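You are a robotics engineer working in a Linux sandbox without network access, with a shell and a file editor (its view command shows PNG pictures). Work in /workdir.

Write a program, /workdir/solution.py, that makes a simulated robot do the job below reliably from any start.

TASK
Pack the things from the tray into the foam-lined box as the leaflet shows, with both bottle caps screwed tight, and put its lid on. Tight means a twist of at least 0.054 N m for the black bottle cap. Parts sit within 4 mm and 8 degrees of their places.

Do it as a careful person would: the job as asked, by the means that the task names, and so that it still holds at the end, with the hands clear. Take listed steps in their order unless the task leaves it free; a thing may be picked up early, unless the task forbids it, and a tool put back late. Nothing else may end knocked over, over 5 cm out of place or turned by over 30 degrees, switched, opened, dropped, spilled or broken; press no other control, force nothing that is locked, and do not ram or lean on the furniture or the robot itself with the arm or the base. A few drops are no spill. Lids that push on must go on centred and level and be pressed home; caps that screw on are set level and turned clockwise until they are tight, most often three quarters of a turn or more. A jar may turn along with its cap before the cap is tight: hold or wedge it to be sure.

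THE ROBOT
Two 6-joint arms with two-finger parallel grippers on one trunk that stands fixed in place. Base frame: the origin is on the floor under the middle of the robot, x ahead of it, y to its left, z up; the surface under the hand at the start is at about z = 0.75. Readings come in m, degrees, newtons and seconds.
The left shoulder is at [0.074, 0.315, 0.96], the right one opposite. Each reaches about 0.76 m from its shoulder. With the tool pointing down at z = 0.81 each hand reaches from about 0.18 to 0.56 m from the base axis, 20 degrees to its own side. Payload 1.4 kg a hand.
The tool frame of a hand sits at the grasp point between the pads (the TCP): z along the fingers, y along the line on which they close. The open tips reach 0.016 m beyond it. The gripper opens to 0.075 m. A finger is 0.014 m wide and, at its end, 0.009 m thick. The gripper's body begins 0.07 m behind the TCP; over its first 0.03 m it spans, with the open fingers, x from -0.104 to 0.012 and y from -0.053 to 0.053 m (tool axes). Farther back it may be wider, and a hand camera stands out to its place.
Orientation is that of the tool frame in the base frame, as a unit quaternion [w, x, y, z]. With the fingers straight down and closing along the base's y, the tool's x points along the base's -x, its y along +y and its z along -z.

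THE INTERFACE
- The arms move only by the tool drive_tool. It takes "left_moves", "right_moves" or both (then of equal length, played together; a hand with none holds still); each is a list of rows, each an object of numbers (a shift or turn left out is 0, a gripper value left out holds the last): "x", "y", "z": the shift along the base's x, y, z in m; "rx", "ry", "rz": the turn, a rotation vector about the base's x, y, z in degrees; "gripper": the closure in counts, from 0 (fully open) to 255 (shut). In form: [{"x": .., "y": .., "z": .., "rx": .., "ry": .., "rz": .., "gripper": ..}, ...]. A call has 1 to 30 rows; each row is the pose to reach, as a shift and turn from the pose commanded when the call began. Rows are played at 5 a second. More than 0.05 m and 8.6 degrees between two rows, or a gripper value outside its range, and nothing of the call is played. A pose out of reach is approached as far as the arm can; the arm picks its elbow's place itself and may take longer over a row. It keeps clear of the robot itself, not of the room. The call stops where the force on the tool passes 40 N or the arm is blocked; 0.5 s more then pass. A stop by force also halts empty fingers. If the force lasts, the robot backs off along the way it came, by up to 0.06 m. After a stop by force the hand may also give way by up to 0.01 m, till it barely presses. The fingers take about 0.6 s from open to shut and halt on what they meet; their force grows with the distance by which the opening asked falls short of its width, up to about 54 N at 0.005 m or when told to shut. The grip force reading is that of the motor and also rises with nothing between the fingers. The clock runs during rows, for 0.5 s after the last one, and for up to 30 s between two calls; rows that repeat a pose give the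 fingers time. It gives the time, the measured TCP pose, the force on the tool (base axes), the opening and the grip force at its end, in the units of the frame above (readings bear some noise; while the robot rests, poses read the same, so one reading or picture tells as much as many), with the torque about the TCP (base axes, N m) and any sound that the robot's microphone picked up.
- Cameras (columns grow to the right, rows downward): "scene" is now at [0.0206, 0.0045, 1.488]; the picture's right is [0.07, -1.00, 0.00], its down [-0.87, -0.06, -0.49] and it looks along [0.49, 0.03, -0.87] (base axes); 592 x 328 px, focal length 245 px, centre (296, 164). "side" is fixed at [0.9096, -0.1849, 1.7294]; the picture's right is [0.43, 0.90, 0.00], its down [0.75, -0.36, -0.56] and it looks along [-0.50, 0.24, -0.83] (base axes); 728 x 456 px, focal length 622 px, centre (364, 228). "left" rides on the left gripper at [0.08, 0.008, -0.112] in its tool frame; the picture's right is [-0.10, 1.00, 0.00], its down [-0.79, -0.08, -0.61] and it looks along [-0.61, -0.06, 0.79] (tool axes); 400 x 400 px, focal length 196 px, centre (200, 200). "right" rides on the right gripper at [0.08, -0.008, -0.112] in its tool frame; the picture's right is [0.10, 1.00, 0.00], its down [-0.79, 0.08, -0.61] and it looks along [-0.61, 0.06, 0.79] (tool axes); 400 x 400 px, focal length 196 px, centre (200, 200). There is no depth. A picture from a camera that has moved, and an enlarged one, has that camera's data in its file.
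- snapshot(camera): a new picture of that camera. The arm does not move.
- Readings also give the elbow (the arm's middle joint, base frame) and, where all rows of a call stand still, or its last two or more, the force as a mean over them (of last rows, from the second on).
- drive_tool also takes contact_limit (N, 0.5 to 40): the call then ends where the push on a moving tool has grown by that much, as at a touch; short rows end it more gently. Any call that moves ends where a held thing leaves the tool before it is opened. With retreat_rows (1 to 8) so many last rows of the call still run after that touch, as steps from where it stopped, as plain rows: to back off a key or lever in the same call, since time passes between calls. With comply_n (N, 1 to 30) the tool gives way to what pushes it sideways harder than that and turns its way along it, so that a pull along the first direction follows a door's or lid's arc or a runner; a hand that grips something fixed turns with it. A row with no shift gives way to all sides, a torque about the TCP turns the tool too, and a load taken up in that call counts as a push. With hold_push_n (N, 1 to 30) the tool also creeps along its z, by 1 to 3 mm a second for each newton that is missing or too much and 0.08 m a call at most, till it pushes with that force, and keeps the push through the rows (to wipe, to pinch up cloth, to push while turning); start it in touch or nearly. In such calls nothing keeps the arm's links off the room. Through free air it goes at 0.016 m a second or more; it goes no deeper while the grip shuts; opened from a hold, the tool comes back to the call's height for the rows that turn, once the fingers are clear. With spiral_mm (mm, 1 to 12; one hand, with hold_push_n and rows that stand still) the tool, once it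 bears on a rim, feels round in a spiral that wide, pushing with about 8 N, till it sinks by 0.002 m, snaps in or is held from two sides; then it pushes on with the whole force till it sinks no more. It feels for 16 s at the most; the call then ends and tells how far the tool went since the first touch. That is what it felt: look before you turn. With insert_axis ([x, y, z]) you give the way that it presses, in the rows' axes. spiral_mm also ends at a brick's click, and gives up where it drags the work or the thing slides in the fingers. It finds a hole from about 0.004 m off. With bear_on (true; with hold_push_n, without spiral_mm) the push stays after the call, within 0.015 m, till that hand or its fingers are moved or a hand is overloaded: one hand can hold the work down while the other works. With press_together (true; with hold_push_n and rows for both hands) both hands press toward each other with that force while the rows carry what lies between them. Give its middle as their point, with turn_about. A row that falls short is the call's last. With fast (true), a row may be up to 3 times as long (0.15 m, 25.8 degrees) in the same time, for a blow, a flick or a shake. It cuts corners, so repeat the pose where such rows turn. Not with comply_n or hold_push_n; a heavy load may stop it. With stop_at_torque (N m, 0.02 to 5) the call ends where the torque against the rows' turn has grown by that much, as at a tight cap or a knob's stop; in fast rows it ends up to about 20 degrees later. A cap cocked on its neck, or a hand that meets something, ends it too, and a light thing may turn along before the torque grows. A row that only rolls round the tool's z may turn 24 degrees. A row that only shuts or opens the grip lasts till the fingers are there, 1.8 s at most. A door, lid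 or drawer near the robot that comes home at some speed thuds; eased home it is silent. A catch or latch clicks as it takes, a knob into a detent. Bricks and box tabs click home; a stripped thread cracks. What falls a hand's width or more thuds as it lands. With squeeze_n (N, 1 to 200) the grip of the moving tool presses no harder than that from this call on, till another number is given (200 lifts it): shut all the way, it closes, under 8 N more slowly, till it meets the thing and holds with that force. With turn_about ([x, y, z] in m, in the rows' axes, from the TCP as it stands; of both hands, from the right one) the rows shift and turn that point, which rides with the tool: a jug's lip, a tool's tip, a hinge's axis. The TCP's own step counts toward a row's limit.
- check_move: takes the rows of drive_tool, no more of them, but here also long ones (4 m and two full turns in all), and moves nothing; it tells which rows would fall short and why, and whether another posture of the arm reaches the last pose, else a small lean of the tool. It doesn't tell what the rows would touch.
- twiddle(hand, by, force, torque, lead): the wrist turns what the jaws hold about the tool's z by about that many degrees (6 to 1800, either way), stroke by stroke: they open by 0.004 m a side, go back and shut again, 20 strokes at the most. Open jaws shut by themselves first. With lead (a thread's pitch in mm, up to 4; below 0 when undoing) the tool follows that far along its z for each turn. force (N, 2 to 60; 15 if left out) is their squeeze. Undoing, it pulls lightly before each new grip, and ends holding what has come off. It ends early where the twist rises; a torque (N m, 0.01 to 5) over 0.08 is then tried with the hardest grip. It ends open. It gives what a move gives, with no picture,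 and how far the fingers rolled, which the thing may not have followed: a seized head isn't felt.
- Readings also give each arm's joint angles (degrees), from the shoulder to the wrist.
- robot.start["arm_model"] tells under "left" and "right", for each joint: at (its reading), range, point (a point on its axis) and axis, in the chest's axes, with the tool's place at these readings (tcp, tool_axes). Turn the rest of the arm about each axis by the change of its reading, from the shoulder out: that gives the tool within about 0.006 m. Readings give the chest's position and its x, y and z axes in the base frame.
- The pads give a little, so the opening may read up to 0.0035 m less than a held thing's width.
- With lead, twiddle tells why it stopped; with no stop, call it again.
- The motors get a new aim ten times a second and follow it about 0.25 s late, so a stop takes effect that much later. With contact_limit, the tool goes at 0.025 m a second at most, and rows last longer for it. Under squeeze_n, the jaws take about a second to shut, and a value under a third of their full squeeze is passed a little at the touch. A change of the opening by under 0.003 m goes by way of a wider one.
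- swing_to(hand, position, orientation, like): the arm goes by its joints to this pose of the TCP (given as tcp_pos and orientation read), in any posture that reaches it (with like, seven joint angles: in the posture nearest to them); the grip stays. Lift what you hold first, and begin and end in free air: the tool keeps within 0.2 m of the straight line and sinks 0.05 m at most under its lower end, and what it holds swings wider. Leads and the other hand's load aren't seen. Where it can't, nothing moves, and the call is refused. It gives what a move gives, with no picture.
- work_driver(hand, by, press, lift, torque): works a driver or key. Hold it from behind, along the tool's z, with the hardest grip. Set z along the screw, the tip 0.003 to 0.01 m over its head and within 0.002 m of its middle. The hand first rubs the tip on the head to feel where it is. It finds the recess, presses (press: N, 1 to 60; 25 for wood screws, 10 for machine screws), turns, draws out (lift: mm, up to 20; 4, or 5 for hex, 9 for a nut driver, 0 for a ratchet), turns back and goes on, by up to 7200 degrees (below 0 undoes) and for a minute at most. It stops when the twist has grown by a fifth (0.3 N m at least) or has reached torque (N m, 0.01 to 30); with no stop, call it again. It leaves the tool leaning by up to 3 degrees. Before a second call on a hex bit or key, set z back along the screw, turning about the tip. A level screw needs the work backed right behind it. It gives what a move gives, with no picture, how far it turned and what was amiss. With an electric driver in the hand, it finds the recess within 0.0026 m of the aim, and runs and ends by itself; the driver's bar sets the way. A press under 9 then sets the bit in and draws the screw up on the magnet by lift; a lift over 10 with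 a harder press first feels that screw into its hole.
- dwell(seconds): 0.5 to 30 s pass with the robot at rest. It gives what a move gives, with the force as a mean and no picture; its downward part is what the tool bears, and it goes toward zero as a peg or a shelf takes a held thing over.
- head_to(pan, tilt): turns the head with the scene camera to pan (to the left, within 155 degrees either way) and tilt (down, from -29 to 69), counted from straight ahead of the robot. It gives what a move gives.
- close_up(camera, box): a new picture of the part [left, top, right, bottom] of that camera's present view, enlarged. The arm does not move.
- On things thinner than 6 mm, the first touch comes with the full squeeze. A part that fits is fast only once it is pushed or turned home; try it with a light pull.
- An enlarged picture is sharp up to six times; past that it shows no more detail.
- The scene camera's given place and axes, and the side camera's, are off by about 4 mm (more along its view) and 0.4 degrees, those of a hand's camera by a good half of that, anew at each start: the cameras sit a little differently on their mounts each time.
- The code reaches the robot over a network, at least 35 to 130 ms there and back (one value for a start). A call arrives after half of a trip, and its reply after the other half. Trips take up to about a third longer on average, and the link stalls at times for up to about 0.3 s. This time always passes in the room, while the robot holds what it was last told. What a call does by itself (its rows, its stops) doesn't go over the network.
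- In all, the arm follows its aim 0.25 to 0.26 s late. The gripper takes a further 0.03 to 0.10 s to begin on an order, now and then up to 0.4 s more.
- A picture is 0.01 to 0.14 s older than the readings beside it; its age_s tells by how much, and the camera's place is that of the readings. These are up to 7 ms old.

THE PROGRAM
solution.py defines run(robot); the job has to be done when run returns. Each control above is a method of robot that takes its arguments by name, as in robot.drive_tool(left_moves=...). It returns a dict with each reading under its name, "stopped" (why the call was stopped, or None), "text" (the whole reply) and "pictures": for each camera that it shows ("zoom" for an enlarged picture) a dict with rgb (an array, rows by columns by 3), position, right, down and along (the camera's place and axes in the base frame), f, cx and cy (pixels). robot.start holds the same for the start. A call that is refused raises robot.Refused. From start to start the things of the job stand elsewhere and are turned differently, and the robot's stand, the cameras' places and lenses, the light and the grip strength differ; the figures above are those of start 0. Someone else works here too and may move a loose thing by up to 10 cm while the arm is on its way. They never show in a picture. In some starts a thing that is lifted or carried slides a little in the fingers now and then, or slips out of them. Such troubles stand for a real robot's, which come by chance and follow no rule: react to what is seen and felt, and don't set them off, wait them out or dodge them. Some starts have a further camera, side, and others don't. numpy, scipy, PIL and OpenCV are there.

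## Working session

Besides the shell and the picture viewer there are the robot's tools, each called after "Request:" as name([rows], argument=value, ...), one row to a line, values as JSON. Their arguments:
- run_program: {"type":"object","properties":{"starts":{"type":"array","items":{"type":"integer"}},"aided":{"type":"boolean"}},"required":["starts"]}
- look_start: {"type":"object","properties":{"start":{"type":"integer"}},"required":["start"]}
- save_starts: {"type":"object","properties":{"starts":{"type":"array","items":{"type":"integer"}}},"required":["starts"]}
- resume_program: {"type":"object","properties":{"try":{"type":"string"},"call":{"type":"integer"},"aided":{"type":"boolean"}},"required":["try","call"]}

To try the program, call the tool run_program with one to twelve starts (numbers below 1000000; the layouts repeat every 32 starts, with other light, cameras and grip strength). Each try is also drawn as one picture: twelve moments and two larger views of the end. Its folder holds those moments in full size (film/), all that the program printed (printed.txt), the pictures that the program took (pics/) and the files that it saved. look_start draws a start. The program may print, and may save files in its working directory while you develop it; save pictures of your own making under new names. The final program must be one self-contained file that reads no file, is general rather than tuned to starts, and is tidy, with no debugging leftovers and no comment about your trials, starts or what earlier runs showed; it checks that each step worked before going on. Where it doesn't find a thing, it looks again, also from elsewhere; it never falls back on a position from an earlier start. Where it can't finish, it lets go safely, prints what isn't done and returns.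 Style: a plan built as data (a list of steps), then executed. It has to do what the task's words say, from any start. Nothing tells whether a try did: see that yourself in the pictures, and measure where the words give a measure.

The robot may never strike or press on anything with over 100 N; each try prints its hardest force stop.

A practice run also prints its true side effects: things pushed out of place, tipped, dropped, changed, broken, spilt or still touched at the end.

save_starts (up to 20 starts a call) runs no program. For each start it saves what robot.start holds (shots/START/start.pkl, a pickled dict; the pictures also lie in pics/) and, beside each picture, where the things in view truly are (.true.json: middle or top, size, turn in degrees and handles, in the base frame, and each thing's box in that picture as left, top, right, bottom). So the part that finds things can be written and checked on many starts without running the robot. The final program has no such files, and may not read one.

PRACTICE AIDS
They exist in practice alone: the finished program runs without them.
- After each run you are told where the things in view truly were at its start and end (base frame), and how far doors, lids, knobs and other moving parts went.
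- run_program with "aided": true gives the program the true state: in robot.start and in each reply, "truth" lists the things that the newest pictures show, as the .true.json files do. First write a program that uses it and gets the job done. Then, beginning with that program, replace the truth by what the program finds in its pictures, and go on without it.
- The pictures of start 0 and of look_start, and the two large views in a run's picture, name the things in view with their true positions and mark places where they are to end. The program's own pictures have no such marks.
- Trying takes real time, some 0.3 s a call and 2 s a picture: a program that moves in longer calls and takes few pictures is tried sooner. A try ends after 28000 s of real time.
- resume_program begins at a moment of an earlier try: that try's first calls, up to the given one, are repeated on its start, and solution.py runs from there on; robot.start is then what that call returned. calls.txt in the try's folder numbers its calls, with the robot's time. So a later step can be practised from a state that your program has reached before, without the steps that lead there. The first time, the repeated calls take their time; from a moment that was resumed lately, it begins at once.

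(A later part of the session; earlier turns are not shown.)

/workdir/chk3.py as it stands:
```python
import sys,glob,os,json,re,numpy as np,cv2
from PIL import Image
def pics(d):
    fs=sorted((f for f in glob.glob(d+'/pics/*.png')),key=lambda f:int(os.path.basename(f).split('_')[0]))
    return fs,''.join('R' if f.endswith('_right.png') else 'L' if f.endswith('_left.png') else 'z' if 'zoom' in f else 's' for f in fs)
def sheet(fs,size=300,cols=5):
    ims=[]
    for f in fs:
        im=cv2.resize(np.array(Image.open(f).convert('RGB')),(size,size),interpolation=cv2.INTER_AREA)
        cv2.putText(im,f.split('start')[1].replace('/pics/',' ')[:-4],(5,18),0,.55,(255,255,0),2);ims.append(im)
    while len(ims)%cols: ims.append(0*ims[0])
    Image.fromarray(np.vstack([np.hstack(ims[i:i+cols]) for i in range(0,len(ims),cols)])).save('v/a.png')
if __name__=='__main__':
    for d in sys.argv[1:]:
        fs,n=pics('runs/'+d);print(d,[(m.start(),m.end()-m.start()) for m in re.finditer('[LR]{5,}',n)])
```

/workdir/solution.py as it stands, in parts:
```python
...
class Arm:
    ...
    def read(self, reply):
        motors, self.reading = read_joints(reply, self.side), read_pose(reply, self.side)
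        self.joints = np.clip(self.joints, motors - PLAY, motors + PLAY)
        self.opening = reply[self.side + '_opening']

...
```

```bash
cd /workdir && python - <<'E'
from chk3 import *
fs,n=pics('runs/044_start258')
sheet(fs[62:76]+fs[178:194],size=300,cols=6)
E
cp v/a.png v/a258.png
python - <<'E'
from chk3 import *
fs,n=pics('runs/044_start261')
sheet(fs[203:223]+fs[235:245],size=300,cols=6)
E
cp v/a.png v/a261.png; grep -n "0.07" solution.py | head; grep -n "def screw" -A75 solution.py | head -130
```

```text
118:LINKS = (shift(0.02), shift(z=0.264), shift(0.245, 0, 0.06), shift(z=-0.074), shift(),
144:    out = np.hypot(wrist[..., 0], wrist[..., 1]) - 0.02 + 0.074 * np.sin(pitch)
145:    up = wrist[..., 2] + 0.074 * np.cos(pitch)
363:WIDEST = 0.075
1242:    free = clearance([drum(2, 9, 60)], places, obstacles, 0.07)
1569:            if again.support < found.support - 0.07:
1630:            tool = arm.vantage(points, mirror * angles, 0.875 + 0.075 * doubt + np.array([0, 0.03, 0.06]),
1689:        for x, y in ((0, 0), (0.035, 0), (-0.035, 0), (0, 0.035), (0, -0.035), (0.07, 0), (-0.07, 0)):
1995:            view = arm.look(np.vstack([part.corners, leg.end[:3, 3]]), 0.07)
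2140:                self.check_box([arm.look(bottle.corners, 0.07)], bottle.pose, spread(0.3, 1.5))
2313:    def screw_on(self, name):
2314-        """Sets a cap on its bottle and turns it until two strokes in a row end at the twist that makes it tight.
2315-
2316-        The light grip slips before the thread can be harmed. A cap that jams early is undone, to be set on anew.
2317-        """
2318-        self.pack(name)
2319-        cap, stalls = self.packed(name), 0
2320-        arm, stroke = self.stroke_for(cap)
2321-        self.reach_round(arm, cap, stroke[0], CAP_WIDTH)
2322-        for _ in range(4 + int(8 * np.pi / (len(stroke) * STROKE_STEP))):
2323-            squeeze = CAP_SQUEEZE + max(cap.turned - 4 * np.pi, 0)
2324-            angle, stopped = self.twist(arm, cap, stroke, squeeze, stop_at_torque=TWIST)
2325-            if stopped and 'torque' not in stopped:
2326-                raise Trouble(f'the hand was stopped at the cap: {stopped}')
2327-            stalls = 0 if not stopped else stalls + 1 if angle < 40 * DEG else 1
2328-            if stalls == 2:
2329-                break
2330-        jammed = stalls < 2 or cap.turned < LEAST_TURN
2331-        if jammed or not self.sits_down(arm, cap):
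2332-            self.unscrew(arm, cap, stroke)
2333-            raise Trouble(f'the {name} did not get tight')
2334-
2335-    def sits_down(self, arm, cap):
2336-        """Whether a cap shows level, and as far down on its bottle as a tight one."""
2337-        arm.rise()
2338-        view = arm.look(cap.corners, 0.06)
2339-        self.check_box([view], cap.pose, spread((0.3, 0.3, 3), (3, 3, 1)))
2340-        found = fit(cap.shape, cap.pose, [view], spread(2, (0.7, 0.7, 3)), self.blockers(cap))
2341-        low, level = found.pose[Z, 3] < self.box[Z, 3] + CAP_Z - 0.5 * MM, found.pose[Z, Z] > np.cos(6 * DEG)
2342-        return found.support > 0.45 and low and level
2343-
2344-    def unscrew(self, arm, cap, stroke):
2345-        self.reach_round(arm, cap, stroke[-1], CAP_WIDTH)
2346-        cap.turned = min(cap.turned, 4 * np.pi)
2347-        for _ in range(2 + int(cap.turned / (len(stroke) * STROKE_STEP))):
2348-            self.twist(arm, cap, stroke[::-1], 2 * CAP_SQUEEZE)
2349-        cap.place, cap.turned = None, 0
2350-
2351-    def inspect(self):
2352-        """Makes sure, before the lid hides them, where the box is and that the parts are still in their places."""
2353-        arm, parts = self.arms['right'], [part for part in self.parts if part.place]
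2354-        views = self.tour(arm, np.array([apply(part.pose, part.shape.middle)[0] for part in parts]), 4)
2355-        self.check_box(views, self.box, spread((0.1, 0.1, 1), (4, 4, 1)))
2356-        for part in parts:
2357-            found = refine(part.shape, part.pose, views, spread(2, 1.5), 2 * MM, self.blockers(part))
2358-            if found.count > 60 and found.support < 0.65 and part.kind != 'cap' and 'bottle' not in part.kind:
2359-                self.check_seat(arm, part, part.place, inverse(self.box) @ part.pose, views)
2360-
2361-    def close(self):
2362-        self.pack(*POCKETS)
2363-        if not self.holder():
2364-            self.inspect()
2365-        self.pack('lid')
2366-
2367-    def uncover(self):
2368-        """Takes a lid that is not home from the box back to the table."""
2369-        self.errand, leg = (None, ()), self.plan(self.lid, None)
2370-        if leg is None:
2371-            raise Trouble('no hand can take the lid')
2372-        self.pick(leg.arm, self.lid, leg)
2373-        self.deliver(leg.arm, leg)
2374-
2375-    def clear_hands(self):
2376-        """Gives up a part that has slipped out, and takes the hands up from between things."""
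2377-        for arm in self.arms.values():
2378-            if arm.part and arm.empty:
2379-                self.forget(arm.part)
2380-                arm.grip(2 * FINGER_GAP)
2381-                arm.part = None
2382-            if arm.room(arm.tool, self.surroundings())[0] < 0.005:
2383-                arm.rise()
2384-
2385-    def put_back(self):
2386-        """Sets down what a hand still holds."""
2387-        if arm := self.holder():
2388-            self.look_at_hold(arm)
```

View /workdir/v/a258.png

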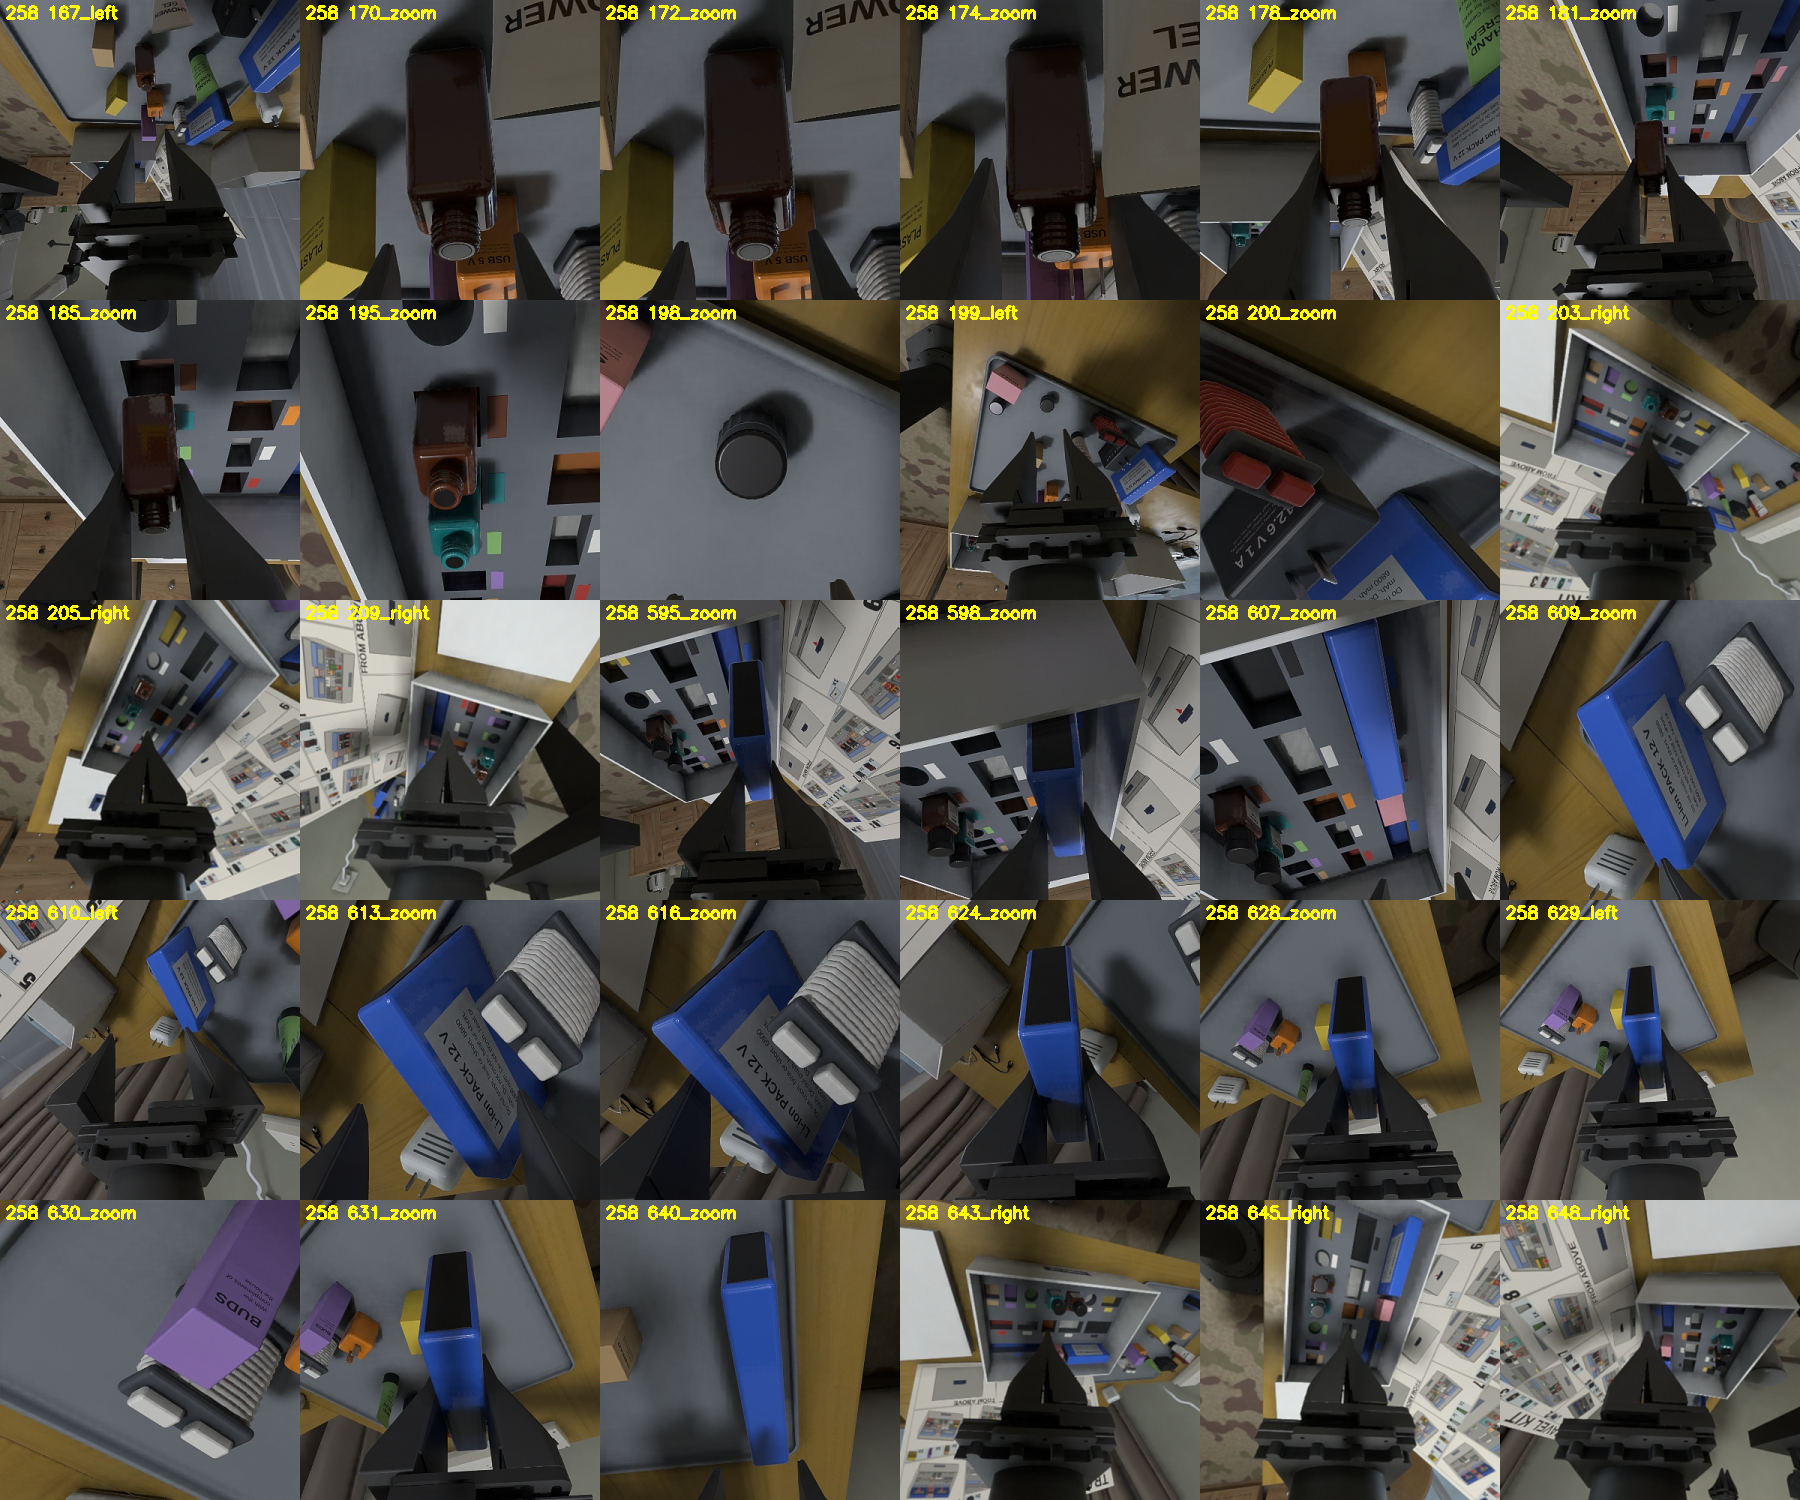

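View /workdir/v/a261.png

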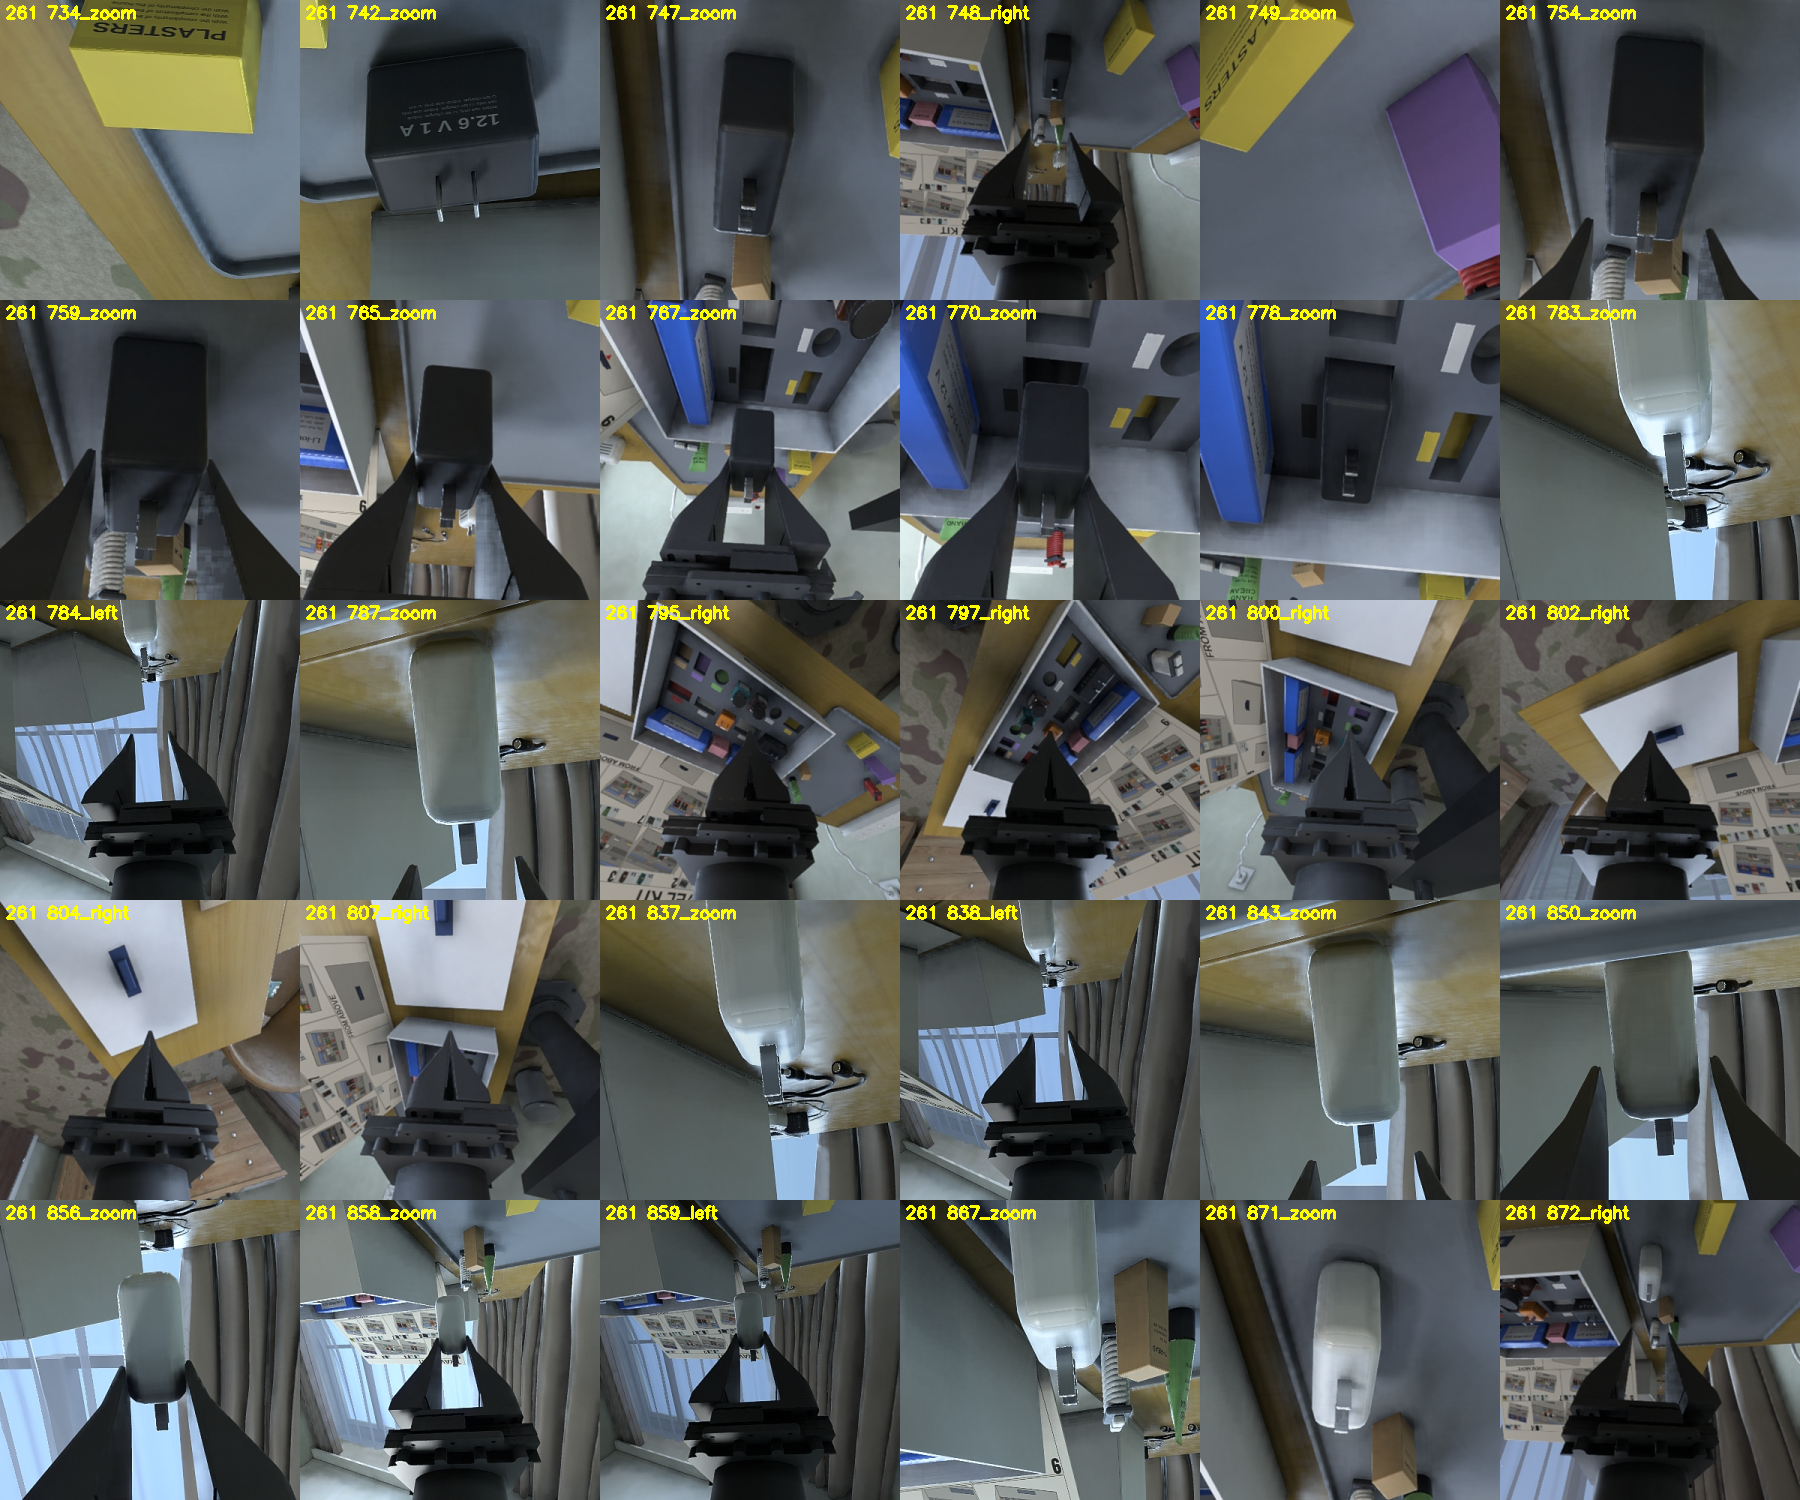

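```bash
cd /workdir && python - <<'E'
from chk3 import *
fs,n=pics('runs/044_start258')
g=lambda k:[f for f in fs if int(os.path.basename(f).split('_')[0])==k][0]
print([os.path.basename(f) for f in fs[28:46]],[os.path.basename(f) for f in fs[73:95]],[os.path.basename(f) for f in fs[191:212]])
L=lambda a,b:[f for f in fs[a:b] if f.endswith('_left.png')]
sheet([g(167),g(174),g(178),g(199)]+L(73,95)[:8]+[g(610),g(616),g(624),g(629)],size=420,cols=4)
E
sed -n 170,182p runs/044_start258/calls.txt; sed -n 612,630p runs/044_start258/calls.txt
```

```text
['064_right.png', '067_right.png', '069_right.png', '071_right.png', '075_right.png', '079_left.png', '082_left.png', '085_left.png', '088_left.png', '090_left.png', '094_left.png', '098_left.png', '101_left.png', '104_left.png', '106_left.png', '108_left.png', '111_left.png', '114_zoom.png'] ['203_right.png', '205_right.png', '209_right.png', '211_right.png', '213_right.png', '215_right.png', '217_right.png', '221_right.png', '224_left.png', '226_left.png', '230_left.png', '232_left.png', '234_left.png', '236_left.png', '240_left.png', '243_left.png', '245_left.png', '247_left.png', '249_left.png', '252_left.png', '255_zoom.png', '256_left.png'] ['643_right.png', '645_right.png', '648_right.png', '651_right.png', '653_right.png', '656_right.png', '659_left.png', '661_left.png', '664_left.png', '666_left.png', '668_left.png', '671_left.png', '674_left.png', '678_left.png', '680_left.png', '682_left.png', '684_left.png', '686_left.png', '688_zoom.png', '689_left.png', '691_zoom.png']
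170 373.6 s drive_tool
171 373.8 s snapshot
172 377.9 s drive_tool
173 378.1 s snapshot
174 384.0 s drive_tool
175 384.9 s drive_tool
176 385.0 s snapshot
177 392.5 s drive_tool
178 392.6 s snapshot
179 396.9 s drive_tool
180 397.1 s snapshot
181 397.9 s drive_tool
182 398.1 s snapshot
612 1129.8 s snapshot
613 1133.7 s drive_tool
614 1133.8 s snapshot
615 1137.8 s drive_tool
616 1138.0 s snapshot
617 1143.9 s drive_tool
618 1144.7 s drive_tool
619 1144.9 s snapshot
620 1150.8 s drive_tool
621 1152.0 s drive_tool
622 1152.2 s snapshot
623 1158.1 s drive_tool
624 1159.6 s drive_tool
625 1159.7 s snapshot
626 1164.1 s drive_tool
627 1164.2 s snapshot
628 1167.8 s drive_tool
629 1167.9 s snapshot
630 1172.3 s drive_tool
```

View /workdir/v/a.png

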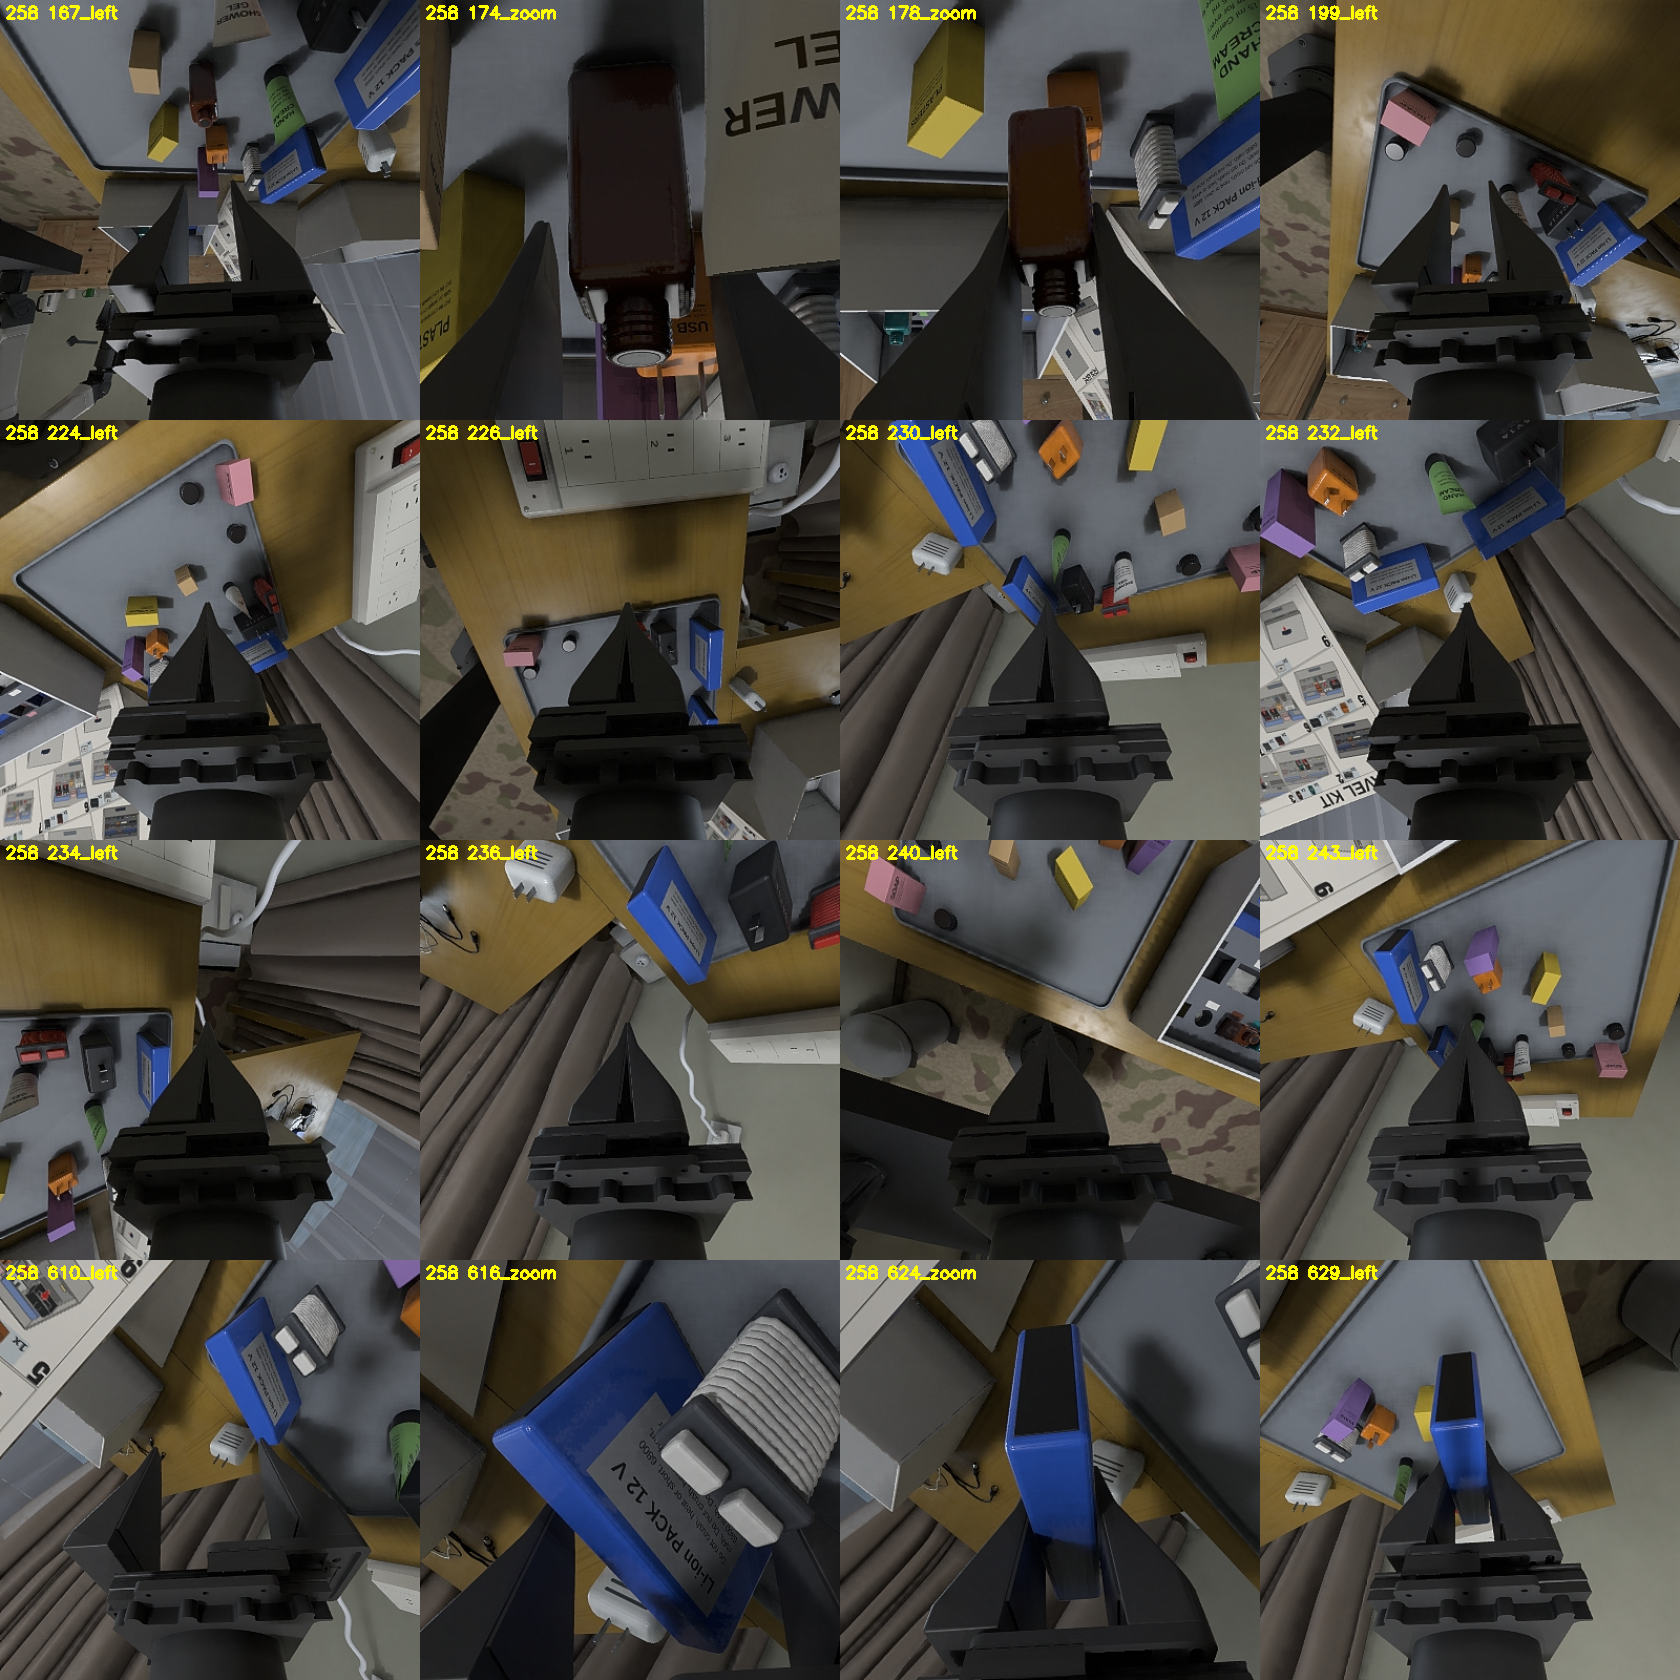

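```bash
cd /workdir && cmp solution.py runs/044_start265/solution.py && echo "tested file == final file"; python -c "import ast;ast.parse(open('solution.py').read());print('parses')"; python -m pyflakes solution.py 2>&1 | head -5; grep -n "^import\|^from" solution.py; grep -n "TWIST *=\|TWIST," solution.py | head -3; grep -n -i "debug\|trial\|todo\|earlier run\|start [0-9]\|savez\|\.save(\|imwrite" solution.py; grep -n "print(" solution.py; sed -n '1,12p;2392,2449p' solution.py
```

```text
tested file == final file
parses
python3.13: No module named pyflakes
8:import itertools
9:from collections import Counter
10:from contextlib import contextmanager
11:from dataclasses import dataclass
12:from functools import cache, partial
14:import cv2
15:import numpy as np
16:from scipy.ndimage import maximum_filter
17:from scipy.spatial import ConvexHull
18:from scipy.spatial.transform import Rotation
2262:TWIST = 0.07            # N m at which a stroke ends; the job asks for 0.054
1751:    def read_print(self, part):
1975:                        self.read_print(part)
2434:        print(f'Trouble in "{title}": {trouble}')
2447:            print('Not done:', '; '.join(title for title, *_ in PLAN[number:]))
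2449:    print('The box is packed and closed.')
"""Packs the travel kit as its leaflet shows and closes the box.

The cameras find the box, the tray, the lid and every part by fitting shape models to
edges in the pictures. Each arm is first calibrated against the box. A planner picks
grasps, and resting places where a part has to change hands or be stood up.
Lengths are in metres and angles in radians, unless a name or a comment says otherwise.
"""
import itertools
from collections import Counter
from contextlib import contextmanager
from dataclasses import dataclass
from functools import cache, partial

    def recover(self):
        """Finds out anew where things are, after a trouble."""
        self.clear_hands()
        if not self.surveys:
            return
        if not self.holder_of(self.lid):
            self.put_back()
        if self.loose('lid') and self.lid.pose[Z, 3] > TABLE_Z + 0.04:
            self.uncover()
        moved = self.follow_box()
        if self.loose('lid'):
            self.find_lid()
        if self.missing() or not moved and set(self.loose()) - {self.lid}:
            self.survey()


# ---------------------------------------------------------------- the plan

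TRIES = 8
PLAN = [  # what each step is for, its method and the arguments
    ('find the box and calibrate the arms', Job.prepare, ()),
    ('find the lid', Job.find_lid, ()),
    ('find the parts', Job.survey, ()),
    ('pack the bottles', Job.pack, ('teal bottle', 'brown bottle')),
    ("screw on the teal bottle's cap", Job.screw_on, ('teal cap',)),
    ("screw on the brown bottle's cap", Job.screw_on, ('brown cap',)),
    ('pack the soap and the batteries', Job.pack, ('soap', 'left battery', 'right battery')),
    ('pack the plugs', Job.pack, ('charger', 'adaptor', 'heater')),
    ('pack the reels', Job.pack, ('red reel', 'white reel')),
    ('pack the tubes', Job.pack, ('green tube', 'white tube')),
    ('pack the cartons', Job.pack, ('thread', 'plasters', 'cotton buds')),
    ('check the box and put the lid on', Job.close, ()),
    ('take the hands away', Job.park, ())]


def attempt(job, title, *actions):
    """Carries out some actions; tells whether they worked."""
    try:
        for action in actions:
            action()
    except (Trouble, job.robot.Refused, ValueError) as trouble:
        print(f'Trouble in "{title}": {trouble}')
        return False
    return True


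def run(robot):
    cv2.setNumThreads(1)
    job = Job(robot)
    for number, (title, method, arguments) in enumerate(PLAN):
        step = partial(method, job, *arguments)
        if not (attempt(job, title, step) or any(attempt(job, title, job.recover, step) for _ in range(TRIES))):
            for action in (job.clear_hands, job.put_back, job.park):
                attempt(job, 'let go', action)
            print('Not done:', '; '.join(title for title, *_ in PLAN[number:]))
            return
    print('The box is packed and closed.')
```

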